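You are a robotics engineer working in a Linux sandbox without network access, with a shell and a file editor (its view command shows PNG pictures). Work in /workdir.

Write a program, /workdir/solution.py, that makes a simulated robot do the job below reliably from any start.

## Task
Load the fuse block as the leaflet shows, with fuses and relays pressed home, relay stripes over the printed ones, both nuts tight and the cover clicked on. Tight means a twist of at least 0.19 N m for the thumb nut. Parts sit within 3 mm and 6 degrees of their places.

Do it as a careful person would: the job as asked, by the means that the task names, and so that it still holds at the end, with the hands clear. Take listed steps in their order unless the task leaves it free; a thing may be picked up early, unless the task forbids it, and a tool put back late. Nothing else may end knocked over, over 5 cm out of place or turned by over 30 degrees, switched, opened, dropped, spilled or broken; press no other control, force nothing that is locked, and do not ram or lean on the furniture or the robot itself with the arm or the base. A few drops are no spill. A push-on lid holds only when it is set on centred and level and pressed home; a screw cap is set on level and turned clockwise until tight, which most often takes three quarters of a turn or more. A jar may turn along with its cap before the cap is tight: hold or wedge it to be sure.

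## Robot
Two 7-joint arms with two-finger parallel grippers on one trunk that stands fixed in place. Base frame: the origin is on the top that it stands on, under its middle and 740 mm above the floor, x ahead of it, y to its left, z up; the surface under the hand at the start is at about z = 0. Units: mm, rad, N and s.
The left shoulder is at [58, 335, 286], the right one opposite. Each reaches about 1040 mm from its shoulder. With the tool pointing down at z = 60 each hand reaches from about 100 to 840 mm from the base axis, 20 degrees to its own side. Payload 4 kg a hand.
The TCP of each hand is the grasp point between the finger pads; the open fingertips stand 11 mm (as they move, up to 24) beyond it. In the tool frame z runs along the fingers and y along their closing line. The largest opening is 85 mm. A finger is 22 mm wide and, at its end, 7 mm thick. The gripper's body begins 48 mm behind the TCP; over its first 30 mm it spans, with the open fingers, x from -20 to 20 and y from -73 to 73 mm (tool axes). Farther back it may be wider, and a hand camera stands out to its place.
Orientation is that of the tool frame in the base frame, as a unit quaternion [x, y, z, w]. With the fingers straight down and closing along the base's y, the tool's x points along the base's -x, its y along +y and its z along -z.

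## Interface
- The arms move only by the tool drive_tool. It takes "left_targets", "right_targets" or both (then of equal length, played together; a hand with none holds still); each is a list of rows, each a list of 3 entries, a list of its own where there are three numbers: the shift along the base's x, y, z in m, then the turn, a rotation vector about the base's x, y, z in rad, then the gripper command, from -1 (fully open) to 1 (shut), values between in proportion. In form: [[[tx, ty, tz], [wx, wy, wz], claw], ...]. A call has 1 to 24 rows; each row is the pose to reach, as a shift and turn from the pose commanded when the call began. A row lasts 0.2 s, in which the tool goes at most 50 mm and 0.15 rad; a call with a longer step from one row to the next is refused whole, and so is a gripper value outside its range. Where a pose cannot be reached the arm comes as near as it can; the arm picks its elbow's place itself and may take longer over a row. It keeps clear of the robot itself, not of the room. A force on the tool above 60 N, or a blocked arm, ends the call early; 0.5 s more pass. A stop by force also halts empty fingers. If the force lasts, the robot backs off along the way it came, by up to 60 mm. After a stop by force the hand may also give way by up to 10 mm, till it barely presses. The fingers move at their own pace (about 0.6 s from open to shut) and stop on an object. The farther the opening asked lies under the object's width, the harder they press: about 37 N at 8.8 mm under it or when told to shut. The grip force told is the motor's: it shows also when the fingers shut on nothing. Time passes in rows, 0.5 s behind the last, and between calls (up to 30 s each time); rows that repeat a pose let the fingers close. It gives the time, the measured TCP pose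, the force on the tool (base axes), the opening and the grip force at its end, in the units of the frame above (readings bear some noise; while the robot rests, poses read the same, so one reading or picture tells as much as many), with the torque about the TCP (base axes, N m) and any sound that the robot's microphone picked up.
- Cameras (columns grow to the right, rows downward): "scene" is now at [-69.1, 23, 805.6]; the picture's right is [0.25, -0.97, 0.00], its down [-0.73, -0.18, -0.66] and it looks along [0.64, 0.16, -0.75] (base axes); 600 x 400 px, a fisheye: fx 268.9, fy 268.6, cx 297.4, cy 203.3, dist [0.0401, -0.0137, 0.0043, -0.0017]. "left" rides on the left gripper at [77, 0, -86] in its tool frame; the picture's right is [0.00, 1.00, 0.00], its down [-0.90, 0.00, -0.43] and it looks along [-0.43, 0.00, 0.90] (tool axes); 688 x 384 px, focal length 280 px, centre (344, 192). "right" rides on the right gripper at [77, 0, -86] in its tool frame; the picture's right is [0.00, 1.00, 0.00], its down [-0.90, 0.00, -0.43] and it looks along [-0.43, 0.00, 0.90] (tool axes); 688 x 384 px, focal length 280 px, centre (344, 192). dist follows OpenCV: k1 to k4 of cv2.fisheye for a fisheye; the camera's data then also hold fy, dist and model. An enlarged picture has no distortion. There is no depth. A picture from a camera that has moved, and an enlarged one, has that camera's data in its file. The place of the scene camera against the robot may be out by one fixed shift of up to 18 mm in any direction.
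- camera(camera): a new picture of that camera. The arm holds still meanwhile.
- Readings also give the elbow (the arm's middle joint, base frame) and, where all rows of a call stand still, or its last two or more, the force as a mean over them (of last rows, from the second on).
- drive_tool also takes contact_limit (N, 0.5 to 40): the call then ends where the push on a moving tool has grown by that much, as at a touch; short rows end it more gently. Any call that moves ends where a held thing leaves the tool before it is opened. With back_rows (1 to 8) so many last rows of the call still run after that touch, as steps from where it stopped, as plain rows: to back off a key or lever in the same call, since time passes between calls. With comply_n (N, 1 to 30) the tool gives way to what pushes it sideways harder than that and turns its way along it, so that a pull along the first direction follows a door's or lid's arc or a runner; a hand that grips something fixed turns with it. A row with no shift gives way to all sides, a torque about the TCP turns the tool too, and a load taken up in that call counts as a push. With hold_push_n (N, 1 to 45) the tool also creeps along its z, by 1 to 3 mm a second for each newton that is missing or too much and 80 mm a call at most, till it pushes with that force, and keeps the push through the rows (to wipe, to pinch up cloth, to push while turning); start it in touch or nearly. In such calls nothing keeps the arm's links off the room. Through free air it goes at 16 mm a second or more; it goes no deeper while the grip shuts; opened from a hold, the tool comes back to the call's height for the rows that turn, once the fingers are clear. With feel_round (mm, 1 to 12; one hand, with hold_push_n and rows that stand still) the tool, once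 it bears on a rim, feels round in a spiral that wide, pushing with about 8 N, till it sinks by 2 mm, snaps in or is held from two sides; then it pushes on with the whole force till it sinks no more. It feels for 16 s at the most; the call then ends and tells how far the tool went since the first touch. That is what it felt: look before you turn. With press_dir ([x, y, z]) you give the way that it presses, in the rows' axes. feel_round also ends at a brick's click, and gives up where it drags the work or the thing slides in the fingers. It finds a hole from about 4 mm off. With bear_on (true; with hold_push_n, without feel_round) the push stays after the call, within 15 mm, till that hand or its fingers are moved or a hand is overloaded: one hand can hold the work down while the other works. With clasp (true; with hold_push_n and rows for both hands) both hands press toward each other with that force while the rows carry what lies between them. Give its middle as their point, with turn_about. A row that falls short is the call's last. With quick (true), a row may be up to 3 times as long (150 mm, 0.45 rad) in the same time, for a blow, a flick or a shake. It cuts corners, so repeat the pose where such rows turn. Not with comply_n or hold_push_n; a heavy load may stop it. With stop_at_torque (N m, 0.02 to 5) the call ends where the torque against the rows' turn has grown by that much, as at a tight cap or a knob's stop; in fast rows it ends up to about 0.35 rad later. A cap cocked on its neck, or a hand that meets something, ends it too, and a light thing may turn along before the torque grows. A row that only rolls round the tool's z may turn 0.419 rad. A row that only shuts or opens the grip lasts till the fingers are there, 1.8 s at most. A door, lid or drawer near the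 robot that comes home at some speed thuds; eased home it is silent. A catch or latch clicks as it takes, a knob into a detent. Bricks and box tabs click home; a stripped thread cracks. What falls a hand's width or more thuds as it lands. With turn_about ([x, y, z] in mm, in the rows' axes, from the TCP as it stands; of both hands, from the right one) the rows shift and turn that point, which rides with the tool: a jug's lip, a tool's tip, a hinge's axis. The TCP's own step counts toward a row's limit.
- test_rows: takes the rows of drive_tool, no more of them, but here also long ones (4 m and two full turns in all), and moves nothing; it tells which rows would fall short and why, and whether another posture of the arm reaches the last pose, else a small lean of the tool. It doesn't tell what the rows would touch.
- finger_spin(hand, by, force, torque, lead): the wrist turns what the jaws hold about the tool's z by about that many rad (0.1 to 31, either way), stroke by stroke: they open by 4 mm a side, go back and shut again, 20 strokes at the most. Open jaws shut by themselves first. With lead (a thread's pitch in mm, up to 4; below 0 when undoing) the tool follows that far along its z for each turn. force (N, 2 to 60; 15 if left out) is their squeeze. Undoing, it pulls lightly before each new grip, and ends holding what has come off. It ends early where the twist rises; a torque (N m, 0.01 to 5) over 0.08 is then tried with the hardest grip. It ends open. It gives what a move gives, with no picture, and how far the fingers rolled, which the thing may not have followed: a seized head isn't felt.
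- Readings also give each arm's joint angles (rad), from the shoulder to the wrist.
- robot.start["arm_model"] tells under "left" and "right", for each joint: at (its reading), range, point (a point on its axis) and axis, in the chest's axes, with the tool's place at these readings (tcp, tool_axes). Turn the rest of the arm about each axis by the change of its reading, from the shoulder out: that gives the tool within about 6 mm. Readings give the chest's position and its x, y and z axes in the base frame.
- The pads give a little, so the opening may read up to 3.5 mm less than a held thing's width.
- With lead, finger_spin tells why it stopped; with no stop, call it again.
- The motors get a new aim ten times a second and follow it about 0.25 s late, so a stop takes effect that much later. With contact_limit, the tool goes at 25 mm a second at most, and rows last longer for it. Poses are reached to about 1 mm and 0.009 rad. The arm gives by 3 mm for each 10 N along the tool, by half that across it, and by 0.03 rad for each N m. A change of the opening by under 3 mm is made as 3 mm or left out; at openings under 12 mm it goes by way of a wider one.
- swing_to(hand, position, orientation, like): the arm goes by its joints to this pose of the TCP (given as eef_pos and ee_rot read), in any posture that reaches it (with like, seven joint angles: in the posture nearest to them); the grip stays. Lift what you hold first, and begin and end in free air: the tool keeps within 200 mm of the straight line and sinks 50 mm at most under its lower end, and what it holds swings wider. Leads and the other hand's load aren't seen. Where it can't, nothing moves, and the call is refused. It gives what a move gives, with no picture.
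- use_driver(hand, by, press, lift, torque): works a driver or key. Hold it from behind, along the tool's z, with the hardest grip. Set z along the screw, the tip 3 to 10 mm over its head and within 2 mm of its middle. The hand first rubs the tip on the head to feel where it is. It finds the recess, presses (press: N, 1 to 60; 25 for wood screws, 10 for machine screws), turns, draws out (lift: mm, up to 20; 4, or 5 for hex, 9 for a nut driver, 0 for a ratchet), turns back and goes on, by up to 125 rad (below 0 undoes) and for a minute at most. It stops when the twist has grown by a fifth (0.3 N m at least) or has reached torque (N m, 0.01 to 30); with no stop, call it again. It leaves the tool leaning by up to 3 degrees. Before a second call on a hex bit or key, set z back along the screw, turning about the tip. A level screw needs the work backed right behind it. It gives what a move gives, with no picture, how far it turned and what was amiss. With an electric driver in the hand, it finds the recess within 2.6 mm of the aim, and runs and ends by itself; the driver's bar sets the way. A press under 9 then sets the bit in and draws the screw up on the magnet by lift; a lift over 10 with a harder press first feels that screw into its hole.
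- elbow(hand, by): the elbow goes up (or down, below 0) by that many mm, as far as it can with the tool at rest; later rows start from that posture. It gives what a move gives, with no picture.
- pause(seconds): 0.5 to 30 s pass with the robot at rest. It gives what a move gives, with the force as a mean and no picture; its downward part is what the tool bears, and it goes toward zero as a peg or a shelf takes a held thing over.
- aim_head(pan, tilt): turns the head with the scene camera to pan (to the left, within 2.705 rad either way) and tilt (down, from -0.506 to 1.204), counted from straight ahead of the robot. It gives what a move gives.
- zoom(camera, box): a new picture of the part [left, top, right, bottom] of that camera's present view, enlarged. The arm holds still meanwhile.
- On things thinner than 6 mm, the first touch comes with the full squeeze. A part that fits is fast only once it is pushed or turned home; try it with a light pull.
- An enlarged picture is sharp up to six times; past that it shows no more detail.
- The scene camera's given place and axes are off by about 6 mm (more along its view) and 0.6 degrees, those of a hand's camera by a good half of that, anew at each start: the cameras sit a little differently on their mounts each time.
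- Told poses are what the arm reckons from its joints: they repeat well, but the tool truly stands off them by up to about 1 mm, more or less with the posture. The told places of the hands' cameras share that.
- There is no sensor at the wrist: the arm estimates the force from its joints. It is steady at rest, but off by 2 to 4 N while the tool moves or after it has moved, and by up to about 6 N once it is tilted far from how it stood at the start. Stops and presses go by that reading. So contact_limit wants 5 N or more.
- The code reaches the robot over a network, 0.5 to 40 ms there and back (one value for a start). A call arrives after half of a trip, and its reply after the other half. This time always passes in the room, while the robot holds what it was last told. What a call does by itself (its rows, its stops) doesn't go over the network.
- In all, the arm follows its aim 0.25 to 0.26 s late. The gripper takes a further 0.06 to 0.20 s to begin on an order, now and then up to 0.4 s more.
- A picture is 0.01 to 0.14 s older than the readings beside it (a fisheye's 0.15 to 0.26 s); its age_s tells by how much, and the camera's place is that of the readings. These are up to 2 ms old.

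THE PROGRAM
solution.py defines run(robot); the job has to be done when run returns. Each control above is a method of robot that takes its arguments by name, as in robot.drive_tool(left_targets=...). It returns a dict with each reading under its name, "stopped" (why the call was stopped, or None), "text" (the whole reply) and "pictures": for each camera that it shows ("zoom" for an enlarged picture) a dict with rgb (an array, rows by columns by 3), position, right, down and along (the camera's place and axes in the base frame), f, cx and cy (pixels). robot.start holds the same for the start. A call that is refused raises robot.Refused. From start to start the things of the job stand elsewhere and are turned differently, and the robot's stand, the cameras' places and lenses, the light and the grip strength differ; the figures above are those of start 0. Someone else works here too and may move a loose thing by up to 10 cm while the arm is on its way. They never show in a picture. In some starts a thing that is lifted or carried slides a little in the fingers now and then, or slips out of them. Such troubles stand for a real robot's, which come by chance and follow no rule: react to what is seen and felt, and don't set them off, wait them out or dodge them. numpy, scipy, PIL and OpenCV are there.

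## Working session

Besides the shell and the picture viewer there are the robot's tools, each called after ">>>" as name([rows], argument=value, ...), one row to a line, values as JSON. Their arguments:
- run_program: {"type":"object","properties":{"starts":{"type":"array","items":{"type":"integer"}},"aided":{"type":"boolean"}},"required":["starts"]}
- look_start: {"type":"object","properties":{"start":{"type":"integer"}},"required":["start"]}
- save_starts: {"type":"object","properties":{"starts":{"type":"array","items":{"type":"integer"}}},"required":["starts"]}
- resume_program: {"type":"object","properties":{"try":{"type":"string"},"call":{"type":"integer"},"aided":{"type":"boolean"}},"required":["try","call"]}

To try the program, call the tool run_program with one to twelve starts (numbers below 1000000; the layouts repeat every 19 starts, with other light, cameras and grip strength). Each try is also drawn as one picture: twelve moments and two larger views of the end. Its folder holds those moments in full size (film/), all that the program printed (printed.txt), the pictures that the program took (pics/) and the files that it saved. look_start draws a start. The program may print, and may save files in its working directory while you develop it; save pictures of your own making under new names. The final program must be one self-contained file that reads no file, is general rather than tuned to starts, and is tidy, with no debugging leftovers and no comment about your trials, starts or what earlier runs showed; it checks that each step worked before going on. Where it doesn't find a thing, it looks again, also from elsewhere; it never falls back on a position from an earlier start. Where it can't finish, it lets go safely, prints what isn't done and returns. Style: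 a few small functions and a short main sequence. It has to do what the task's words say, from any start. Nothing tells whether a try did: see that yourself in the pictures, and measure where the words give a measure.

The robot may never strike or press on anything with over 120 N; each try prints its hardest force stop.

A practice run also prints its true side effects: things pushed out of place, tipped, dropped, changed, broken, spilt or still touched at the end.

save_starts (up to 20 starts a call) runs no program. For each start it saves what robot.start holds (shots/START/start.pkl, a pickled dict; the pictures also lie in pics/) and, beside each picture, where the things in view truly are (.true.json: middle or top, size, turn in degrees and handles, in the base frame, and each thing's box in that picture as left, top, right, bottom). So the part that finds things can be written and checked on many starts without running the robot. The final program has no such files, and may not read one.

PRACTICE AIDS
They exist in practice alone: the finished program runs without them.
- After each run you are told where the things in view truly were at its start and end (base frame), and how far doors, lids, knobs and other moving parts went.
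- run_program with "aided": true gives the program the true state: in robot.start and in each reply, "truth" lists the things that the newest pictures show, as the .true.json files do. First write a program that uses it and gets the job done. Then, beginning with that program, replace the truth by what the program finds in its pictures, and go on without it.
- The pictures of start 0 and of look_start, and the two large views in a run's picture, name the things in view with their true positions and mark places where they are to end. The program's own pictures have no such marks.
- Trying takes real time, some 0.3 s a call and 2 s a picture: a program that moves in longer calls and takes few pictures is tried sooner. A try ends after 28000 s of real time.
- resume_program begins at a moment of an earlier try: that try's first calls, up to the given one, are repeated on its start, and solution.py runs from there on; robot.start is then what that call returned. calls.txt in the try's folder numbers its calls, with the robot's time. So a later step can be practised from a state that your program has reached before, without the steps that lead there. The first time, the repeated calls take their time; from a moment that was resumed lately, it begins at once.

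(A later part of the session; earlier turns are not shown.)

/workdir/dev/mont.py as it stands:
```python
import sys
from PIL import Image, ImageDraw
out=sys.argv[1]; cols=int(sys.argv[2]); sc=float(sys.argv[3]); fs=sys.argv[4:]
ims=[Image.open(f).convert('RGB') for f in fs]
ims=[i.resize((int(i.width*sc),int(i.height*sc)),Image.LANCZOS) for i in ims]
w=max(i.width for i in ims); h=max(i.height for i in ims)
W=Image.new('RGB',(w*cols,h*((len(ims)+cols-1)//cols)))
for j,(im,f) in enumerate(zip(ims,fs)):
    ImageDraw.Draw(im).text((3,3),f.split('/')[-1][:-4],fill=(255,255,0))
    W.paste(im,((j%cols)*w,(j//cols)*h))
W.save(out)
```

>>> run_program(starts=[59,66,69,52,57,65,48,49,54,55,56,43])

```text
start 59: the program ran to its end; ended at 5470 s after 3188 calls; force stops 0; side effects: none; picture: runs/045_start59/film.png
truly, at the start (base frame, mm): fuse block middle [330.0, 20.0, 23.0], turned -90.0 degrees; main fuse link middle [237.0, -264.0, 8.0], turned -160.0 degrees; fuse puller middle [324.0, -331.0, 19.0], turned 20.0 degrees; yellow fuse middle [169.0, 50.0, 5.0], turned -1.0 degrees; red fuse middle [498.0, 287.0, 5.0], turned -118.0 degrees; green fuse middle [392.0, 364.0, 5.0], turned -81.0 degrees; blue fuse middle [167.0, 296.0, 5.0], turned -172.0 degrees; yellow fuse middle [416.0, 66.0, 5.0], turned -1.0 degrees; orange fuse middle [232.0, 54.0, 5.0], turned -83.0 degrees; green fuse middle [94.0, 65.0, 5.0], turned 109.0 degrees; red fuse middle [216.0, -43.0, 5.0], turned 39.0 degrees; blue fuse middle [126.0, 229.0, 5.0], turned 36.0 degrees; relay middle [145.0, -48.0, 14.0], turned -42.0 degrees; relay middle [193.0, -200.0, 14.0], turned -87.0 degrees; relay middle [123.0, -258.0, 19.0], turned -82.0 degrees; thumb nut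 middle [126.0, -230.0, 7.0], turned 1.0 degrees
truly, at the end (base frame, mm): fuse block middle [327.0, 22.0, 23.0], turned -91.0 degrees; main fuse link middle [357.0, -46.0, 35.0], turned 90.0 degrees; yellow fuse middle [298.0, 114.0, 27.0], turned -91.0 degrees; red fuse middle [297.0, 94.0, 27.0], turned -91.0 degrees; green fuse middle [297.0, 74.0, 27.0], turned -91.0 degrees; blue fuse middle [296.0, -46.0, 27.0], turned 89.0 degrees; yellow fuse middle [297.0, 34.0, 27.0], turned -91.0 degrees; orange fuse middle [297.0, 14.0, 27.0], turned -91.0 degrees; green fuse middle [296.0, -6.0, 27.0], turned 89.0 degrees; red fuse middle [296.0, -26.0, 27.0], turned 89.0 degrees; blue fuse middle [297.0, 54.0, 27.0], turned 89.0 degrees; relay middle [358.0, 69.0, 28.0], turned -91.0 degrees; relay middle [358.0, 111.0, 27.0], turned -91.0 degrees; relay middle [125.0, -250.0, 14.0], turned 91.0 degrees; thumb nut middle [356.0, -71.0, 37.0], turned -166.0 degrees; thumb nut middle [357.0, -21.0, 37.0], turned 74.0 degrees
red fuse 2: the part is no longer there
relay 3: the part is no longer there
relay 3: the part is no longer there
relay 3: the part is not in sight
Not done: relay 3

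start 66: the program ran to its end; ended at 6540 s after 3888 calls; force stops 0; side effects: none; picture: runs/045_start66/film.png
truly, at the start (base frame, mm): fuse block middle [378.0, -208.0, 23.0], turned 89.0 degrees; main fuse link middle [175.0, -374.0, 8.0], turned 136.0 degrees; fuse puller middle [146.0, -262.0, 19.0], turned 99.0 degrees; yellow fuse middle [341.0, 163.0, 5.0], turned -95.0 degrees; red fuse middle [541.0, 147.0, 5.0], turned 17.0 degrees; green fuse middle [470.0, 131.0, 5.0], turned -29.0 degrees; blue fuse middle [192.0, 58.0, 5.0], turned -19.0 degrees; yellow fuse middle [492.0, -231.0, 5.0], turned -151.0 degrees; orange fuse middle [481.0, -69.0, 5.0], turned -57.0 degrees; green fuse middle [83.0, 98.0, 5.0], turned -104.0 degrees; red fuse middle [474.0, 24.0, 5.0], turned -91.0 degrees; blue fuse middle [374.0, -56.0, 5.0], turned -82.0 degrees; relay middle [445.0, -459.0, 14.0], turned -131.0 degrees; relay middle [244.0, -411.0, 14.0], turned 131.0 degrees; relay middle [374.0, -414.0, 14.0], turned 149.0 degrees; thumb nut middle [253.0, -473.0, 7.0], turned 74.0 degrees
truly, at the end (base frame, mm): fuse block middle [373.0, -201.0, 23.0], turned 88.0 degrees; main fuse link middle [233.0, -126.0, 9.0], turned -89.0 degrees; fuse puller middle [146.0, -262.0, 19.0], turned 99.0 degrees; yellow fuse middle [404.0, -214.0, 27.0], turned -92.0 degrees; red fuse middle [406.0, -154.0, 27.0], turned -92.0 degrees; green fuse middle [402.0, -254.0, 27.0], turned -92.0 degrees; blue fuse middle [407.0, -134.0, 27.0], turned -92.0 degrees; yellow fuse middle [401.0, -294.0, 27.0], turned -92.0 degrees; orange fuse middle [405.0, -194.0, 27.0], turned 88.0 degrees; green fuse middle [405.0, -174.0, 27.0], turned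 -92.0 degrees; red fuse middle [401.0, -274.0, 27.0], turned -92.0 degrees; blue fuse middle [403.0, -234.0, 27.0], turned 88.0 degrees; relay middle [340.0, -290.0, 27.0], turned 88.0 degrees; relay middle [341.0, -247.0, 28.0], turned 88.0 degrees; relay middle [343.0, -206.0, 28.0], turned 88.0 degrees; thumb nut middle [345.0, -158.0, 37.0], turned 155.0 degrees
yellow fuse 1: stopped in row 6 (left hand): the held thing left the tool; the commanded pose is now the measured one
green fuse 7: stopped (left hand): the held thing left the tool; the commanded pose is now the measured one
green fuse 7: stopped (left hand): the held thing left the tool; the commanded pose is now the measured one
green fuse 7: stopped (right hand): the held thing left the tool; the commanded pose is now the measured one
relay 3: the part is no longer there
main link: stopped (left hand): the held thing left the tool; the commanded pose is now the measured one
main link: the part is no longer there
main link: the part is no longer there
nut 1: stopped in row 4 (right hand): the held thing left the tool; the commanded pose is now the measured one
nut 1: stopped in row 6 (right hand): the held thing left the tool; the commanded pose is now the measured one
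fuse puller: the fingers came down on something
fuse puller: the part is no longer there
fuse puller: the fingers missed the part
fuse puller: the fingers missed the part
fuse puller: the part is no longer there
fuse puller: the fingers came down on something
Not done: main link, nut 2, fuse puller

start 69: the program ran to its end; ended at 3182 s after 1824 calls; force stops 1, the hardest at 60 N; side effects: fuse cover is still touched; picture: runs/045_start69/film.png
truly, at the start (base frame, mm): fuse block middle [320.0, 46.0, 23.0], turned -86.0 degrees; main fuse link middle [506.0, -254.0, 8.0], turned -17.0 degrees; yellow fuse middle [472.0, 194.0, 5.0], turned -64.0 degrees; red fuse middle [79.0, 133.0, 5.0], turned 69.0 degrees; green fuse middle [343.0, 302.0, 26.0], turned -90.0 degrees; blue fuse middle [481.0, 262.0, 5.0], turned 8.0 degrees; yellow fuse middle [172.0, 205.0, 5.0], turned -46.0 degrees; orange fuse middle [195.0, 69.0, 5.0], turned 101.0 degrees; green fuse middle [419.0, 136.0, 5.0], turned 14.0 degrees; red fuse middle [398.0, 349.0, 5.0], turned 27.0 degrees; blue fuse middle [329.0, 392.0, 5.0], turned -143.0 degrees; relay middle [169.0, -127.0, 14.0], turned 165.0 degrees; relay middle [227.0, -230.0, 14.0], turned 105.0 degrees; relay middle [318.0, -265.0, 14.0], turned -68.0 degrees; thumb nut middle [126.0, -206.0, 7.0], turned -134.0 degrees; thumb nut middle [220.0, -31.0, 7.0], turned 81.0 degrees
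truly, at the end (base frame, mm): fuse block middle [393.0, 521.0, 23.0], turned 0.0 degrees; yellow fuse middle [301.0, 490.0, 27.0], turned 0.0 degrees; green fuse middle [421.0, 490.0, 27.0], turned 0.0 degrees; blue fuse middle [461.0, 490.0, 27.0], turned 0.0 degrees; green fuse middle [341.0, 490.0, 27.0], turned 0.0 degrees; red fuse middle [321.0, 490.0, 27.0], turned 0.0 degrees; blue fuse middle [361.0, 490.0, 27.0], turned 0.0 degrees; relay middle [387.0, 551.0, 28.0], turned 0.0 degrees; relay middle [304.0, 551.0, 27.0], turned 0.0 degrees; relay middle [346.0, 551.0, 28.0], turned 0.0 degrees; fuse cover middle [381.0, 490.0, 35.0], turned 0.0 degrees; fuse rack middle [330.0, 242.0, 11.0], turned -90.0 degrees; corner post middle [337.0, -449.0, 37.0], turned -90.0 degrees; wire fork middle [291.0, -449.0, 37.0], turned -90.0 degrees; corner post middle [245.0, -449.0, 37.0], turned -90.0 degrees; wire fork middle [383.0, -449.0, 37.0], turned -90.0 degrees
yellow fuse 5: stopped (left hand): the held thing left the tool; the commanded pose is now the measured one
red fuse 8: stopped (left hand): the held thing left the tool; the commanded pose is now the measured one
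nut 1: stopped in row 14 (right hand): the held thing left the tool; the commanded pose is now the measured one
cover: the block is no longer there
cover: the block is not in sight
cover: the block is not in sight
Not done: cover

start 52: the program ran to its end; ended at 2814 s after 1637 calls; force stops 0; side effects: none; picture: runs/045_start52/film.png
truly, at the start (base frame, mm): fuse block middle [338.0, 3.0, 23.0], turned -91.0 degrees; main fuse link middle [506.0, -257.0, 8.0], turned 135.0 degrees; fuse puller middle [252.0, -61.0, 19.0], turned -139.0 degrees; yellow fuse middle [468.0, 143.0, 5.0], turned 63.0 degrees; red fuse middle [73.0, 178.0, 5.0], turned -41.0 degrees; green fuse middle [455.0, 206.0, 5.0], turned -176.0 degrees; blue fuse middle [292.0, 161.0, 5.0], turned -17.0 degrees; yellow fuse middle [365.0, 404.0, 5.0], turned 125.0 degrees; orange fuse middle [178.0, 93.0, 5.0], turned -103.0 degrees; green fuse middle [486.0, 285.0, 5.0], turned -32.0 degrees; red fuse middle [402.0, 155.0, 5.0], turned 92.0 degrees; blue fuse middle [502.0, 210.0, 5.0], turned 8.0 degrees; relay middle [172.0, -158.0, 14.0], turned 142.0 degrees; relay middle [225.0, 1.0, 14.0], turned 173.0 degrees; relay middle [379.0, -227.0, 16.0], turned 25.0 degrees; thumb nut middle [244.0, -235.0, 7.0], turned 121.0 degrees
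truly, at the end (base frame, mm): fuse block middle [332.0, 2.0, 23.0], turned -93.0 degrees; main fuse link middle [359.0, -66.0, 35.0], turned -94.0 degrees; fuse puller middle [296.0, -95.0, 25.0], turned -94.0 degrees; yellow fuse middle [305.0, 95.0, 27.0], turned -93.0 degrees; red fuse middle [299.0, -45.0, 27.0], turned 87.0 degrees; green fuse middle [299.0, -25.0, 27.0], turned -93.0 degrees; blue fuse middle [297.0, -65.0, 27.0], turned -93.0 degrees; yellow fuse middle [301.0, 15.0, 27.0], turned -93.0 degrees; orange fuse middle [300.0, -5.0, 27.0], turned -93.0 degrees; green fuse middle [303.0, 55.0, 27.0], turned -93.0 degrees; red fuse middle [304.0, 75.0, 27.0], turned -93.0 degrees; blue fuse middle [302.0, 35.0, 27.0], turned -93.0 degrees; relay middle [366.0, 90.0, 27.0], turned -93.0 degrees; relay middle [364.0, 48.0, 28.0], turned -93.0 degrees; relay middle [362.0, 6.0, 29.0], turned -93.0 degrees; thumb nut middle [357.0, -92.0, 37.0], turned -140.0 degrees
The fuse block is loaded.

start 57: the program ran to its end; ended at 3113 s after 1810 calls; force stops 0; side effects: none; picture: runs/045_start57/film.png
truly, at the start (base frame, mm): fuse block middle [329.0, 52.0, 23.0], turned 91.0 degrees; main fuse link middle [446.0, -266.0, 8.0], turned 30.0 degrees; yellow fuse middle [222.0, -29.0, 5.0], turned 156.0 degrees; red fuse middle [64.0, 109.0, 5.0], turned 162.0 degrees; green fuse middle [186.0, 418.0, 5.0], turned -39.0 degrees; blue fuse middle [389.0, 447.0, 5.0], turned 63.0 degrees; yellow fuse middle [463.0, 266.0, 5.0], turned -34.0 degrees; orange fuse middle [407.0, 66.0, 5.0], turned 13.0 degrees; green fuse middle [438.0, 171.0, 5.0], turned -6.0 degrees; red fuse middle [163.0, 126.0, 5.0], turned -83.0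 degrees; blue fuse middle [126.0, 280.0, 5.0], turned 42.0 degrees; relay middle [289.0, -298.0, 14.0], turned -2.0 degrees; relay middle [480.0, -164.0, 14.0], turned -128.0 degrees; relay middle [199.0, 91.0, 14.0], turned -101.0 degrees; thumb nut middle [149.0, -5.0, 7.0], turned 159.0 degrees; thumb nut middle [189.0, 60.0, 7.0], turned -172.0 degrees
truly, at the end (base frame, mm): fuse block middle [328.0, 60.0, 23.0], turned 91.0 degrees; main fuse link middle [297.0, 127.0, 35.0], turned -88.0 degrees; fuse puller middle [358.0, 159.0, 25.0], turned 92.0 degrees; yellow fuse middle [361.0, -31.0, 27.0], turned 91.0 degrees; red fuse middle [361.0, -11.0, 27.0], turned 91.0 degrees; green fuse middle [359.0, 89.0, 27.0], turned 91.0 degrees; blue fuse middle [360.0, 29.0, 27.0], turned -89.0 degrees; yellow fuse middle [360.0, 49.0, 27.0], turned -89.0 degrees; orange fuse middle [360.0, 69.0, 27.0], turned -89.0 degrees; green fuse middle [360.0, 9.0, 27.0], turned -89.0 degrees; red fuse middle [359.0, 109.0, 27.0], turned 91.0 degrees; blue fuse middle [358.0, 129.0, 27.0], turned -89.0 degrees; relay middle [298.0, 54.0, 27.0], turned 91.0 degrees; relay middle [300.0, -30.0, 27.0], turned 91.0 degrees; relay middle [299.0, 12.0, 28.0], turned 91.0 degrees; thumb nut middle [297.0, 152.0, 37.0], turned 133.0 degrees
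blue fuse 4: the fingers missed the part
red fuse 8: the fingers came down on something
The fuse block is loaded.

start 65: the program ran to its end; ended at 4439 s after 2581 calls; force stops 9, the hardest at 85 N; side effects: blade fuse on the floor; fuse leaflet on the floor; fuse rack was pushed out of place; picture: runs/045_start65/film.png
truly, at the start (base frame, mm): fuse block middle [277.0, 38.0, 23.0], turned -94.0 degrees; main fuse link middle [69.0, -171.0, 8.0], turned 75.0 degrees; yellow fuse middle [411.0, 210.0, 5.0], turned -159.0 degrees; red fuse middle [109.0, 198.0, 5.0], turned -2.0 degrees; green fuse middle [157.0, 308.0, 5.0], turned 116.0 degrees; blue fuse middle [408.0, 145.0, 5.0], turned -125.0 degrees; yellow fuse middle [224.0, 352.0, 5.0], turned -81.0 degrees; orange fuse middle [36.0, 242.0, 5.0], turned 41.0 degrees; green fuse middle [283.0, 377.0, 5.0], turned -17.0 degrees; red fuse middle [136.0, 130.0, 5.0], turned -47.0 degrees; blue fuse middle [361.0, 349.0, 5.0], turned 3.0 degrees; relay middle [170.0, 28.0, 14.0], turned -161.0 degrees; relay middle [122.0, -41.0, 14.0], turned -95.0 degrees; relay middle [423.0, -153.0, 14.0], turned -153.0 degrees; thumb nut middle [348.0, -335.0, 7.0], turned 36.0 degrees; thumb nut middle [424.0, -240.0, 7.0], turned 19.0 degrees
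truly, at the end (base frame, mm): 
green fuse 3: stopped in row 2 (right hand): the force on the tool passed its limit at 73 N (the readings are from after the stop); the commanded pose is now the measured one
green fuse 3: stopped in row 2 (right hand): the force on the tool passed its limit at 70 N (the readings are from after the stop); the commanded pose is now the measured one
blue fuse 4: the fingers came down on something
yellow fuse 5: the fingers came down on something
yellow fuse 5: the fingers came down on something
yellow fuse 5: the fingers came down on something
yellow fuse 5: the fingers came down on something
yellow fuse 5: the fingers came down on something
yellow fuse 5: the fingers came down on something
green fuse 7: the part is not in sight
green fuse 7: the part is not in sight
blue fuse 9: the part is not in sight
blue fuse 9: the part is not in sight
relay 3: the fingers came down on something
Not done: yellow fuse 5, green fuse 7, blue fuse 9

start 48: the program ran to its end; ended at 2947 s after 1765 calls; force stops 0; side effects: none; picture: runs/045_start48/film.png
truly, at the start (base frame, mm): fuse block middle [330.0, 120.0, 23.0], turned -90.0 degrees; main fuse link middle [185.0, -166.0, 8.0], turned -82.0 degrees; fuse puller middle [250.0, 24.0, 19.0], turned 180.0 degrees; yellow fuse middle [202.0, 240.0, 5.0], turned 156.0 degrees; red fuse middle [239.0, 154.0, 5.0], turned 102.0 degrees; green fuse middle [192.0, 69.0, 5.0], turned -133.0 degrees; blue fuse middle [403.0, 261.0, 5.0], turned 60.0 degrees; yellow fuse middle [529.0, 403.0, 5.0], turned -35.0 degrees; orange fuse middle [473.0, 253.0, 5.0], turned 81.0 degrees; green fuse middle [488.0, 124.0, 5.0], turned 172.0 degrees; red fuse middle [402.0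, 432.0, 5.0], turned -61.0 degrees; blue fuse middle [354.0, 261.0, 5.0], turned 100.0 degrees; relay middle [141.0, -14.0, 14.0], turned 104.0 degrees; relay middle [166.0, 130.0, 14.0], turned -46.0 degrees; relay middle [471.0, -55.0, 14.0], turned 119.0 degrees; thumb nut middle [202.0, -4.0, 7.0], turned -58.0 degrees
truly, at the end (base frame, mm): fuse block middle [328.0, 119.0, 23.0], turned -89.0 degrees; main fuse link middle [359.0, 52.0, 35.0], turned -90.0 degrees; fuse puller middle [298.0, 20.0, 25.0], turned -89.0 degrees; yellow fuse middle [296.0, 211.0, 27.0], turned 91.0 degrees; red fuse middle [298.0, 71.0, 27.0], turned 91.0 degrees; green fuse middle [298.0, 91.0, 27.0], turned -89.0 degrees; blue fuse middle [297.0, 151.0, 27.0], turned -89.0 degrees; yellow fuse middle [297.0, 131.0, 27.0], turned -89.0 degrees; orange fuse middle [297.0, 111.0, 27.0], turned -89.0 degrees; green fuse middle [297.0, 171.0, 27.0], turned -89.0 degrees; red fuse middle [296.0, 191.0, 27.0], turned -89.0 degrees; blue fuse middle [298.0, 51.0, 27.0], turned -89.0 degrees; relay middle [357.0, 167.0, 28.0], turned -89.0 degrees; relay middle [357.0, 209.0, 27.0], turned -90.0 degrees; relay middle [358.0, 125.0, 28.0], turned -89.0 degrees; thumb nut middle [359.0, 27.0, 37.0], turned -140.0 degrees
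The fuse block is loaded.

start 49: the program ran to its end; ended at 2809 s after 1641 calls; force stops 0; side effects: none; picture: runs/045_start49/film.png
truly, at the start (base frame, mm): fuse block middle [346.0, -49.0, 23.0], turned -90.0 degrees; main fuse link middle [476.0, -248.0, 8.0], turned -87.0 degrees; fuse puller middle [413.0, -330.0, 19.0], turned -65.0 degrees; yellow fuse middle [250.0, 332.0, 5.0], turned -73.0 degrees; red fuse middle [307.0, 327.0, 5.0], turned -81.0 degrees; green fuse middle [200.0, -65.0, 5.0], turned -33.0 degrees; blue fuse middle [147.0, 0.0, 5.0], turned -150.0 degrees; yellow fuse middle [480.0, 150.0, 5.0], turned 41.0 degrees; orange fuse middle [493.0, 84.0, 5.0], turned -179.0 degrees; green fuse middle [123.0, 169.0, 5.0], turned -157.0 degrees; red fuse middle [185.0, 132.0, 5.0], turned -25.0 degrees; blue fuse middle [418.0, 346.0, 5.0], turned -96.0 degrees; relay middle [146.0, -81.0, 14.0], turned 91.0 degrees; relay middle [349.0, -386.0, 14.0], turned -74.0 degrees; relay middle [239.0, -151.0, 14.0], turned 112.0 degrees; thumb nut middle [114.0, -168.0, 7.0], turned -37.0 degrees
truly, at the end (base frame, mm): fuse block middle [348.0, -47.0, 23.0], turned -89.0 degrees; main fuse link middle [379.0, -113.0, 35.0], turned 90.0 degrees; fuse puller middle [319.0, -145.0, 25.0], turned -90.0 degrees; yellow fuse middle [317.0, -35.0, 27.0], turned 91.0 degrees; red fuse middle [318.0, -95.0, 27.0], turned 91.0 degrees; green fuse middle [316.0, 5.0, 27.0], turned 91.0 degrees; blue fuse middle [317.0, -15.0, 27.0], turned 91.0 degrees; yellow fuse middle [316.0, 45.0, 27.0], turned -89.0 degrees; orange fuse middle [318.0, -55.0, 27.0], turned -89.0 degrees; green fuse middle [318.0, -75.0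, 27.0], turned 91.0 degrees; red fuse middle [316.0, 25.0, 27.0], turned 91.0 degrees; blue fuse middle [319.0, -115.0, 27.0], turned -89.0 degrees; relay middle [376.0, 44.0, 27.0], turned -89.0 degrees; relay middle [377.0, 2.0, 28.0], turned -89.0 degrees; relay middle [378.0, -40.0, 28.0], turned -89.0 degrees; thumb nut middle [380.0, -138.0, 37.0], turned 130.0 degrees
yellow fuse 1: the part is no longer there
red fuse 8: stopped in row 4 (right hand): the held thing left the tool; the commanded pose is now the measured one
The fuse block is loaded.

start 54: the program ran to its end; ended at 2780 s after 1654 calls; force stops 0; side effects: none; picture: runs/045_start54/film.png
truly, at the start (base frame, mm): fuse block middle [345.0, 6.0, 23.0], turned -92.0 degrees; main fuse link middle [395.0, -290.0, 8.0], turned -137.0 degrees; fuse puller middle [148.0, -186.0, 19.0], turned -16.0 degrees; yellow fuse middle [486.0, 166.0, 5.0], turned 105.0 degrees; red fuse middle [136.0, 176.0, 5.0], turned 175.0 degrees; green fuse middle [427.0, 377.0, 5.0], turned 105.0 degrees; blue fuse middle [475.0, 262.0, 5.0], turned 26.0 degrees; yellow fuse middle [197.0, 149.0, 5.0], turned 76.0 degrees; orange fuse middle [254.0, 328.0, 5.0], turned 161.0 degrees; green fuse middle [155.0, 323.0, 5.0], turned 35.0 degrees; red fuse middle [168.0, -29.0, 5.0], turned 139.0 degrees; blue fuse middle [328.0, 350.0, 5.0], turned 88.0 degrees; relay middle [129.0, -86.0, 14.0], turned -178.0 degrees; relay middle [179.0, 84.0, 14.0], turned -102.0 degrees; relay middle [484.0, -167.0, 14.0], turned 127.0 degrees; thumb nut middle [168.0, -92.0, 7.0], turned 29.0 degrees
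truly, at the end (base frame, mm): fuse block middle [342.0, 2.0, 23.0], turned -94.0 degrees; main fuse link middle [366.0, -66.0, 35.0], turned 86.0 degrees; yellow fuse middle [317.0, 96.0, 27.0], turned -94.0 degrees; red fuse middle [316.0, 76.0, 27.0], turned 86.0 degrees; green fuse middle [315.0, 56.0, 27.0], turned -94.0 degrees; blue fuse middle [306.0, -64.0, 27.0], turned -94.0 degrees; yellow fuse middle [312.0, 16.0, 27.0], turned 86.0 degrees; orange fuse middle [310.0, -4.0, 28.0], turned 86.0 degrees; green fuse middle [309.0, -24.0, 27.0], turned 86.0 degrees; red fuse middle [308.0, -44.0, 27.0], turned 86.0 degrees; blue fuse middle [313.0, 36.0, 27.0], turned -94.0 degrees; relay middle [372.0, 6.0, 28.0], turned -94.0 degrees; relay middle [375.0, 48.0, 28.0], turned -94.0 degrees; relay middle [378.0, 90.0, 27.0], turned -93.0 degrees; thumb nut middle [365.0, -92.0, 37.0], turned 126.0 degrees; thumb nut middle [369.0, -42.0, 37.0], turned 171.0 degrees
The fuse block is loaded.

start 55: the program ran to its end; ended at 3090 s after 1833 calls; force stops 0; side effects: none; picture: runs/045_start55/film.png
truly, at the start (base frame, mm): fuse block middle [323.0, 141.0, 23.0], turned -91.0 degrees; main fuse link middle [273.0, -163.0, 8.0], turned 82.0 degrees; yellow fuse middle [374.0, 441.0, 5.0], turned -158.0 degrees; red fuse middle [220.0, 64.0, 5.0], turned 59.0 degrees; green fuse middle [568.0, 301.0, 5.0], turned -46.0 degrees; blue fuse middle [243.0, 453.0, 5.0], turned -161.0 degrees; yellow fuse middle [191.0, 341.0, 5.0], turned -92.0 degrees; orange fuse middle [467.0, 283.0, 5.0], turned -76.0 degrees; green fuse middle [130.0, 67.0, 5.0], turned 135.0 degrees; red fuse middle [140.0, 247.0, 5.0], turned 99.0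 degrees; blue fuse middle [558.0, 244.0, 5.0], turned -84.0 degrees; relay middle [294.0, -28.0, 14.0], turned -175.0 degrees; relay middle [214.0, 194.0, 14.0], turned 156.0 degrees; relay middle [407.0, -156.0, 14.0], turned 162.0 degrees; thumb nut middle [100.0, 144.0, 7.0], turned 130.0 degrees; thumb nut middle [367.0, -209.0, 7.0], turned -65.0 degrees
truly, at the end (base frame, mm): fuse block middle [323.0, 139.0, 23.0], turned -93.0 degrees; main fuse link middle [349.0, 71.0, 35.0], turned -94.0 degrees; yellow fuse middle [292.0, 152.0, 27.0], turned -93.0 degrees; red fuse middle [295.0, 212.0, 27.0], turned -93.0 degrees; green fuse middle [294.0, 192.0, 27.0], turned -93.0 degrees; blue fuse middle [288.0, 72.0, 27.0], turned -93.0 degrees; yellow fuse middle [296.0, 232.0, 27.0], turned 87.0 degrees; orange fuse middle [292.0, 132.0, 27.0], turned -93.0 degrees; green fuse middle [291.0, 112.0, 27.0], turned -93.0 degrees; red fuse middle [290.0, 92.0, 27.0], turned 87.0 degrees; blue fuse middle [293.0, 172.0, 27.0], turned -93.0 degrees; relay middle [355.0, 185.0, 28.0], turned -93.0 degrees; relay middle [357.0, 227.0, 27.0], turned -92.0 degrees; relay middle [353.0, 143.0, 28.0], turned -93.0 degrees; thumb nut middle [348.0, 45.0, 37.0], turned 77.0 degrees; thumb nut middle [351.0, 95.0, 37.0], turned 77.0 degrees
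blue fuse 4: the part is no longer there
The fuse block is loaded.

start 56: the program ran to its end; ended at 3068 s after 1839 calls; force stops 0; side effects: none; picture: runs/045_start56/film.png
truly, at the start (base frame, mm): fuse block middle [295.0, -49.0, 23.0], turned -92.0 degrees; main fuse link middle [146.0, -378.0, 8.0], turned -161.0 degrees; yellow fuse middle [290.0, 310.0, 5.0], turned -169.0 degrees; red fuse middle [94.0, 105.0, 5.0], turned 177.0 degrees; green fuse middle [411.0, 283.0, 5.0], turned -89.0 degrees; blue fuse middle [16.0, 201.0, 5.0], turned -121.0 degrees; yellow fuse middle [406.0, 108.0, 5.0], turned 89.0 degrees; orange fuse middle [154.0, 175.0, 5.0], turned 102.0 degrees; green fuse middle [131.0, -24.0, 5.0], turned 83.0 degrees; red fuse middle [478.0, 231.0, 5.0], turned -76.0 degrees; blue fuse middle [438.0, 172.0, 5.0], turned -168.0 degrees; relay middle [195.0, 65.0, 14.0], turned -62.0 degrees; relay middle [136.0, -211.0, 14.0], turned 166.0 degrees; relay middle [192.0, -277.0, 14.0], turned 139.0 degrees; thumb nut middle [117.0, -108.0, 7.0], turned 23.0 degrees; thumb nut middle [260.0, -368.0, 7.0], turned 152.0 degrees
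truly, at the end (base frame, mm): fuse block middle [294.0, -54.0, 23.0], turned -91.0 degrees; main fuse link middle [322.0, -121.0, 35.0], turned 88.0 degrees; fuse puller middle [260.0, -151.0, 25.0], turned -91.0 degrees; yellow fuse middle [263.0, -41.0, 27.0], turned 89.0 degrees; red fuse middle [264.0, 19.0, 27.0], turned 89.0 degrees; green fuse middle [264.0, -1.0, 27.0], turned -91.0 degrees; blue fuse middle [263.0, -21.0, 27.0], turned 89.0 degrees; yellow fuse middle [265.0, 39.0, 27.0], turned -91.0 degrees; orange fuse middle [262.0, -61.0, 27.0], turned 89.0 degrees; green fuse middle [262.0, -81.0, 27.0], turned 89.0 degrees; red fuse middle [262.0, -101.0, 27.0], turned -91.0 degrees; blue fuse middle [261.0, -121.0, 27.0], turned -91.0 degrees; relay middle [325.0, 36.0, 27.0], turned -91.0 degrees; relay middle [324.0, -48.0, 28.0], turned -91.0 degrees; relay middle [325.0, -6.0, 27.0], turned -91.0 degrees; thumb nut middle [322.0, -146.0, 37.0], turned -8.0 degrees
main link: the fingers came down on something
The fuse block is loaded.

start 43: the program ran to its end; ended at 3017 s after 1748 calls; force stops 0; side effects: none; picture: runs/045_start43/film.png
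truly, at the start (base frame, mm): fuse block middle [337.0, -53.0, 23.0], turned 90.0 degrees; main fuse link middle [579.0, -316.0, 8.0], turned -27.0 degrees; yellow fuse middle [246.0, 308.0, 5.0], turned 29.0 degrees; red fuse middle [168.0, -9.0, 5.0], turned 62.0 degrees; green fuse middle [230.0, -124.0, 5.0], turned 84.0 degrees; blue fuse middle [314.0, 263.0, 5.0], turned 173.0 degrees; yellow fuse middle [104.0, -84.0, 5.0], turned -42.0 degrees; orange fuse middle [432.0, 251.0, 5.0], turned -105.0 degrees; green fuse middle [439.0, 47.0, 5.0], turned 92.0 degrees; red fuse middle [473.0, 53.0, 5.0], turned 165.0 degrees; blue fuse middle [108.0, 76.0, 5.0], turned -125.0 degrees; relay middle [432.0, -321.0, 14.0], turned -32.0 degrees; relay middle [173.0, -230.0, 14.0], turned 76.0 degrees; relay middle [432.0, -213.0, 14.0], turned -177.0 degrees; thumb nut middle [293.0, -345.0, 7.0], turned -1.0 degrees; thumb nut middle [247.0, -198.0, 7.0], turned -5.0 degrees
truly, at the end (base frame, mm): fuse block middle [333.0, -53.0, 23.0], turned 92.0 degrees; main fuse link middle [300.0, 13.0, 35.0], turned -88.0 degrees; yellow fuse middle [368.0, -143.0, 27.0], turned 92.0 degrees; red fuse middle [367.0, -123.0, 27.0], turned 92.0 degrees; green fuse middle [366.0, -103.0, 27.0], turned 92.0 degrees; blue fuse middle [362.0, 16.0, 27.0], turned 92.0 degrees; yellow fuse middle [365.0, -64.0, 27.0], turned -88.0 degrees; orange fuse middle [364.0, -44.0, 27.0], turned -88.0 degrees; green fuse middle [364.0, -24.0, 27.0], turned -88.0 degrees; red fuse middle [363.0, -4.0, 27.0], turned -88.0 degrees; blue fuse middle [366.0, -84.0, 27.0], turned -88.0 degrees; relay middle [305.0, -102.0, 28.0], turned 92.0 degrees; relay middle [306.0, -144.0, 27.0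], turned 92.0 degrees; relay middle [304.0, -60.0, 28.0], turned 92.0 degrees; thumb nut middle [302.0, -12.0, 37.0], turned -67.0 degrees; thumb nut middle [300.0, 38.0, 37.0], turned -75.0 degrees
red fuse 2: the fingers missed the part
The fuse block is loaded.
```

```bash
cd /workdir; tail -32 runs/045_start69/log.txt | cut -c1-260
```

```text
[1754|3029] examine d196 q 0.92 at [456.7   4.4  15. ] up [0. 0. 1.] 3754.09 0.76504755 0
[1754|3029] PLAN cover left w 41.0 m 6 z [ 0. -0. -1.] landing None
[1761|3051] pick d197 q 0.88 at [456.2   3.7  14.8] up [0. 0. 1.] 1 [-0. -0.  1.]
[1768|3068] block d198 q 0.69 [ 0.6 -1.3 -0.1 -0.5 -0.2  0.4]
[1768|3068] in hand d199 q 0.51 at [286.   47.9  73.2] up [0. 0. 1.] [1.1 3.1 0.5 0.1 0.2 0.1]
[1771|3074]   call left drive_tool stopped in row 2 (left hand): CONTACT
[1774|3076] touch 21.86 [-0.13 -0.48 21.76] [ 1.  -1.2 -0.1]
[1775|3076] block d200 q 0.63 [ 0.1  1.2 -0.6  0.5  0.2 -0.2]
[1775|3076] in hand d201 q 0.46 at [280.7  47.1  50.9] up [0. 0. 1.] [ 0.  -0.7  0.   0.1  0.1 -0. ]
[1778|3083]   call left drive_tool stopped in row 9 (left hand): CONTACT
[1781|3086] touch 11.21 [ 0.67  0.2  11.21] [2.  0.7 1.7]
[1782|3096]   call left drive_tool the left tool went since the first touch: [6.9, -3.7, 0.0]
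[1782|3096] felt [ 7.47 -3.6  10.91] [-2.   2.2  6.1]
[1784|3097] block d202 q 0.62 [ 4.7  5.4  0.3  0.1  0.  -1.8]
[1784|3097] in hand d203 q 0.39 at [290.5  42.   70.2] up [0. 0. 1.] [ 1.9  0.  -0.1  0.1  0.1  0.1]
[1787|3102]   call left drive_tool stopped in row 3 (left hand): CONTACT
[1791|3106]   call left drive_tool heard: snap
[1792|3106] touch 16.21 [ 1.24 -1.07  9.31] [ 1.4 -2.9  0.9]
[1793|3106] block d204 q 0.67 [-0.7 -0.5  0.2  0.3  0.2 -0.2]
[1793|3106] in hand d205 q 0.46 at [287.4  44.1  41.6] up [0. 0. 1.] [-0.9 -2.  -0.   0.3 -0.1 -0.2]
[1796|3111]   call left drive_tool stopped in row 4 (left hand): CONTACT
[1799|3114] touch 7.11 [-1.01  0.81  7.11] [-1.5 -0.9  0.4]
[1800|3122]   call left drive_tool the left tool went since the first touch: [-0.7, 0.8, -0.1] | stopped in row 2 (left hand): it sank and bears again, or is held from two sides; the commanded pose is now the measured one
[1800|3122] felt [-1.61  1.51  7.01] [-0.7  1.4 -0.1]
[1802|3124] block d206 q 0.23 [ 1.4 -0.2  0.3 -0.3  0.   0.4]
[1802|3124] PRINT cover: the block is no longer there
[1812|3146] find 0.03
[1812|3146] PRINT cover: the block is not in sight
[1819|3165] find 0.03
[1819|3165] PRINT cover: the block is not in sight
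[1821|3178]   call left drive_tool stopped in row 3 (left hand): the force on the tool passed its limit at 60 N (the readings are from after the stop); the commanded pose is now the measured one
[1824|3182] PRINT Not done: cover
```

```bash
cd /workdir; grep -n "PRINT\|PLAN\|force on the tool passed" runs/045_start65/log.txt | cut -c1-200 | head -40
```

```text
15:[49|100] PLAN yellow fuse 1 right w 30.0 m 6 z [-0.  0. -1.] landing None
30:[104|195] PLAN red fuse 2 right w 30.0 m 6 z [ 0. -0. -1.] landing None
46:[165|301] PLAN green fuse 3 left w 30.0 m 6 z [-0.25  0.07 -0.97] landing (array([350., 419.,   5.]), array([1., 0., 0.]))
52:[185|337] PLAN green fuse 3 left w 30.0 m 6 z [ 0.  0. -1.] landing None
54:[198|368]   call right drive_tool stopped in row 2 (right hand): the force on the tool passed its limit at 73 N (the readings are from after the stop); the commanded pose is now the measured one
55:[198|368] PRINT green fuse 3: stopped in row 2 (right hand): the force on the tool passed its limit at 73 N (the readings are from after the stop); the commanded pose is now the measured one
60:[219|404] PLAN green fuse 3 left w 30.0 m 6 z [ 0.  0. -1.] landing None
62:[232|432]   call right drive_tool stopped in row 2 (right hand): the force on the tool passed its limit at 70 N (the readings are from after the stop); the commanded pose is now the measured one
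63:[232|432] PRINT green fuse 3: stopped in row 2 (right hand): the force on the tool passed its limit at 70 N (the readings are from after the stop); the commanded pose is now the measured one
66:[248|463]   call left swing_to stopped (left hand): the force on the tool passed its limit at 72 N (the readings are from after the stop); the commanded pose is now the measured one
67:[252|471]   call right swing_to stopped (right hand): the force on the tool passed its limit at 60 N (the readings are from after the stop); the commanded pose is now the measured one
71:[269|500]   call left swing_to stopped (left hand): the force on the tool passed its limit at 85 N (the readings are from after the stop); the commanded pose is now the measured one
72:[274|509]   call right swing_to stopped (right hand): the force on the tool passed its limit at 67 N (the readings are from after the stop); the commanded pose is now the measured one
77:[303|564]   call left swing_to stopped (left hand): the force on the tool passed its limit at 68 N (the readings are from after the stop); the commanded pose is now the measured one
80:[315|598] PLAN green fuse 3 left w 0 m 0 z [-0.71 -0.   -0.71] landing (array([171., 318.,   5.]), array([1., 0., 0.]))
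89:[341|636] PLAN green fuse 3 right w 34.3 m 6 z [-0.25 -0.07 -0.97] landing (array([238., 348.,   5.]), array([1., 0., 0.]))
95:[367|689] PLAN green fuse 3 right w 30.0 m 6 z [ 0.  0. -1.] landing None
112:[434|797]   call left drive_tool stopped in row 1 (left hand): the force on the tool passed its limit at 73 N (the readings are from after the stop); the commanded pose is now the measured one
133:[549|1001] PLAN blue fuse 4 left w 30.0 m 3 z [-0.34  0.36 -0.87] landing (array([388., 182.,   5.]), array([1., 0., 0.]))
136:[554|1009] PRINT blue fuse 4: the fingers came down on something
141:[565|1024] PLAN blue fuse 4 left w 30.0 m 3 z [ 0. -0. -1.] landing (array([380., 179.,   5.]), array([1., 0., 0.]))
148:[586|1060] PLAN blue fuse 4 left w 30.0 m 6 z [ 0.  0. -1.] landing None
166:[646|1155] PLAN yellow fuse 5 right w 0 m 0 z [ 0. -0. -1.] landing (array([233., 225.,  22.]), array([-0., -0., -1.]))
169:[651|1169] PRINT yellow fuse 5: the fingers came down on something
177:[673|1202] PLAN yellow fuse 5 right w 0 m 0 z [ 0.  0. -1.] landing (array([243., 207.,  22.]), array([-0., -0., -1.]))
180:[678|1221] PRINT yellow fuse 5: the fingers came down on something
188:[700|1257] PLAN yellow fuse 5 right w 0 m 0 z [ 0.  0. -1.] landing (array([233., 226.,  22.]), array([-0., -0., -1.]))
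191:[705|1270] PRINT yellow fuse 5: the fingers came down on something
199:[727|1301] PLAN yellow fuse 5 right w 0 m 0 z [ 0. -0. -1.] landing (array([243., 208.,  22.]), array([-0., -0., -1.]))
202:[732|1318] PRINT yellow fuse 5: the fingers came down on something
210:[754|1354] PLAN yellow fuse 5 right w 0 m 0 z [ 0.  0. -1.] landing (array([244., 209.,  22.]), array([-0., -0., -1.]))
213:[759|1365] PRINT yellow fuse 5: the fingers came down on something
221:[781|1395] PLAN yellow fuse 5 right w 0 m 0 z [ 0.  0. -1.] landing (array([243., 209.,  22.]), array([-0., -0., -1.]))
224:[786|1411] PRINT yellow fuse 5: the fingers came down on something
229:[799|1435] PLAN orange fuse 6 left w 0 m 0 z [ 0.5   0.29 -0.82] landing (array([-24., 250.,   5.]), array([1., 0., 0.]))
237:[830|1494] PLAN orange fuse 6 left w 30.0 m 3 z [ 0.46  0.19 -0.87] landing (array([219., 250.,   5.]), array([1., 0., 0.]))
243:[865|1561] PLAN orange fuse 6 right w 30.0 m 6 z [-0.  0. -1.] landing None
261:[941|1667]   call left swing_to stopped (left hand): the force on the tool passed its limit at 76 N (the readings are from after the stop); the commanded pose is now the measured one
281:[1054|1867] PRINT green fuse 7: the part is not in sight
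306:[1172|2052] PRINT green fuse 7: the part is not in sight
```

```bash
cd /workdir; sed -n 46,80p runs/045_start65/log.txt | cut -c1-200; sed -n 190,204p runs/045_start65/calls.txt; ls runs/045_start65/film | head -20
```

```text
[165|301] PLAN green fuse 3 left w 30.0 m 6 z [-0.25  0.07 -0.97] landing (array([350., 419.,   5.]), array([1., 0., 0.]))
[168|310] pick d021 q 0.89 at [279.  378.7   4.7] up [1. 0. 0.] 1 [ 1.  0. -0.]
[182|331] find 0.83
[182|331] survey d022 [276.9  38.3   0.   -0.   -0.  -93.8] cpu 13.82
[182|331] spots 661@352,431 605@159,302
[185|337] examine d023 q 0.96 at [351.1 431.2   4.7] up [1. 0. 0.] 463.26 0.8416791 0
[185|337] PLAN green fuse 3 left w 30.0 m 6 z [ 0.  0. -1.] landing None
[188|341] pick d024 q 0.88 at [351.  430.9   4.8] up [1. 0. 0.] 1 [1. 0. 0.]
[198|368]   call right drive_tool stopped in row 2 (right hand): the force on the tool passed its limit at 73 N (the readings are from after the stop); the commanded pose is now the measured one
[198|368] PRINT green fuse 3: stopped in row 2 (right hand): the force on the tool passed its limit at 73 N (the readings are from after the stop); the commanded pose is now the measured one
[213|396] find 0.84
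[213|396] survey d025 [276.9  38.3   0.   -0.   -0.  -93.8] cpu 15.9
[216|401] spots 623@425,460
[219|404] examine d026 q 0.96 at [425.7 459.5   4.6] up [1. 0. 0.] 482.13 0.8019424 0
[219|404] PLAN green fuse 3 left w 30.0 m 6 z [ 0.  0. -1.] landing None
[222|408] pick d027 q 0.9 at [425.9 459.4   4.6] up [1. 0. 0.] 1 [ 1.  0. -0.]
[232|432]   call right drive_tool stopped in row 2 (right hand): the force on the tool passed its limit at 70 N (the readings are from after the stop); the commanded pose is now the measured one
[232|432] PRINT green fuse 3: stopped in row 2 (right hand): the force on the tool passed its limit at 70 N (the readings are from after the stop); the commanded pose is now the measured one
[247|460] find 0.83
[247|460] survey d028 [274.1  37.7   0.   -0.   -0.  -92.5] cpu 18.01
[248|463]   call left swing_to stopped (left hand): the force on the tool passed its limit at 72 N (the readings are from after the stop); the commanded pose is now the measured one
[252|471]   call right swing_to stopped (right hand): the force on the tool passed its limit at 60 N (the readings are from after the stop); the commanded pose is now the measured one
[258|480] spots
[258|480] spots 392@130,302 375@336,490
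[264|490] examine d029 q 0.92 at [130.9 302.7   4.6] up [1. 0. 0.] 475.29 0.8101065 0
[269|500]   call left swing_to stopped (left hand): the force on the tool passed its limit at 85 N (the readings are from after the stop); the commanded pose is now the measured one
[274|509]   call right swing_to stopped (right hand): the force on the tool passed its limit at 67 N (the readings are from after the stop); the commanded pose is now the measured one
[281|521] examine d030 q 0.05 at [350.4 492.   11.3] up [-0. -0. -1.] -141.83 -0.5020511 0
[281|521] spots 392@130,302 375@336,490
[291|540] examine d031 q 0.0 at [317. 504.  15.] up [0. 1. 0.] -142.88 -0.4728853 0
[299|554] spots
[303|564]   call left swing_to stopped (left hand): the force on the tool passed its limit at 68 N (the readings are from after the stop); the commanded pose is now the measured one
[311|582] spots 191@118,291
[315|598] examine d032 q 0.95 at [117.7 287.3   4.6] up [1. 0. 0.] 171.96 0.29249325 0
[315|598] PLAN green fuse 3 left w 0 m 0 z [-0.71 -0.   -0.71] landing (array([171., 318.,   5.]), array([1., 0., 0.]))
190 344.0 s drive_tool
191 345.5 s drive_tool
192 347.2 s drive_tool
193 354.9 s swing_to
194 355.6 s drive_tool
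195 356.8 s swing_to
196 362.1 s swing_to
197 367.4 s swing_to
198 368.2 s drive_tool
199 369.3 s drive_tool
200 370.2 s drive_tool
201 375.6 s swing_to
202 380.9 s swing_to
203 381.6 s drive_tool
204 385.1 s swing_to
00_0s.png
01_75s.png
02_221s.png
03_434s.png
04_746s.png
05_1031s.png
06_1577s.png
07_2155s.png
08_2652s.png
09_3094s.png
10_3803s.png
11_4439s.png
```

View /workdir/runs/045_start65/film.png

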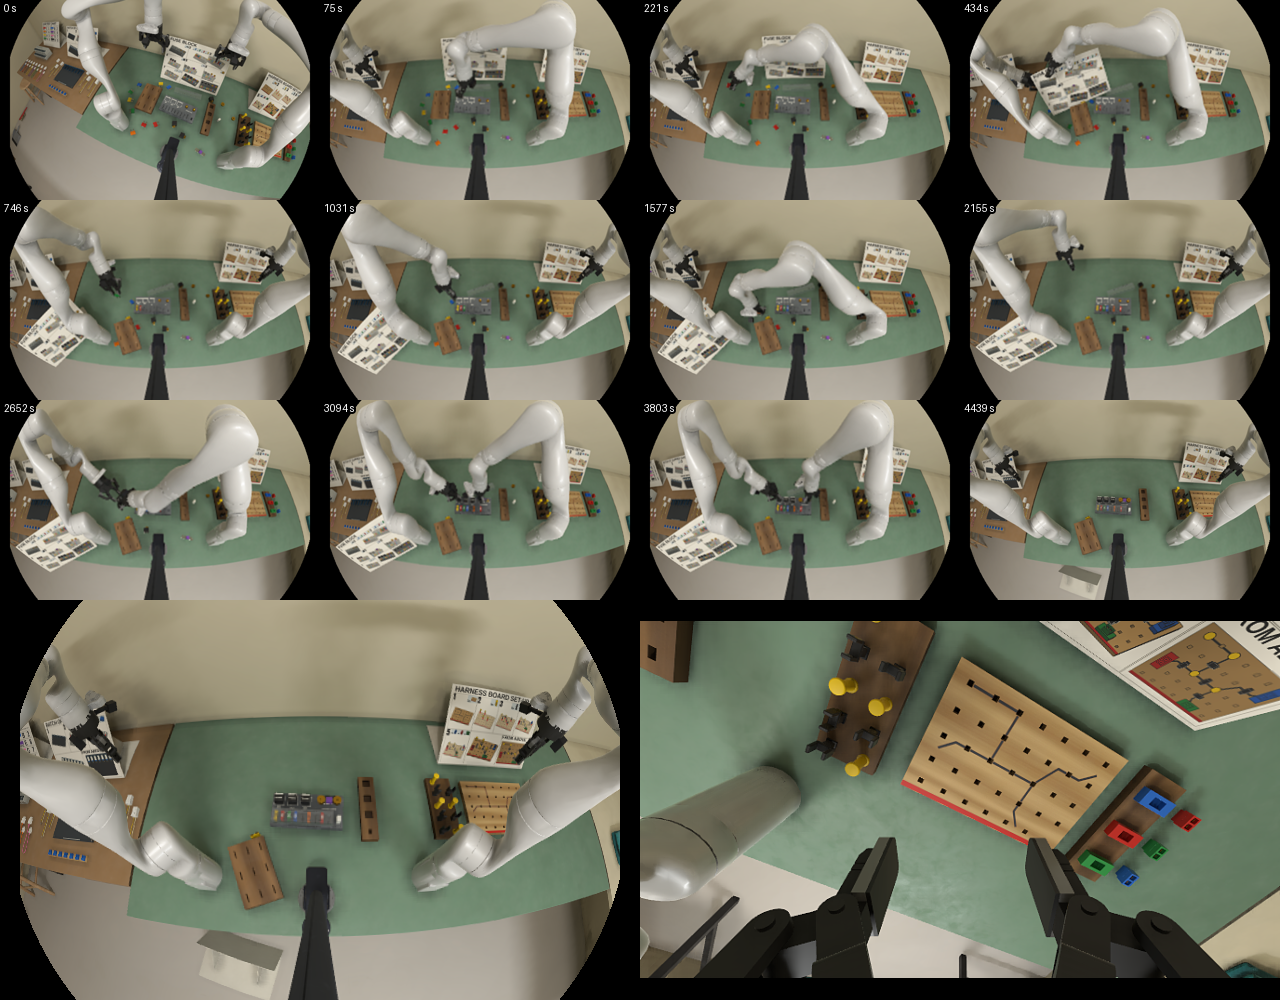

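```bash
cd /workdir/runs/045_start65; python3 ../../dev/mont.py ../../pics/m.png 2 1.0 film/03_434s.png film/02_221s.png d025_survey.jpg d028_survey.jpg; head -c 600 printed.txt; ls | grep -v jpg; ls pics | head -5
```

```text
green fuse 3: stopped in row 2 (right hand): the force on the tool passed its limit at 73 N (the readings are from after the stop); the commanded pose is now the measured one
green fuse 3: stopped in row 2 (right hand): the force on the tool passed its limit at 70 N (the readings are from after the stop); the commanded pose is now the measured one
blue fuse 4: the fingers came down on something
yellow fuse 5: the fingers came down on something
yellow fuse 5: the fingers came down on something
yellow fuse 5: the fingers came down on something
yellow fuse 5: the fingers came down on something
yecalls.txt
film
film.png
log.txt
pics
printed.txt
solution.py
000_left.json
000_left.png
000_right.json
000_right.png
000_scene.json
```

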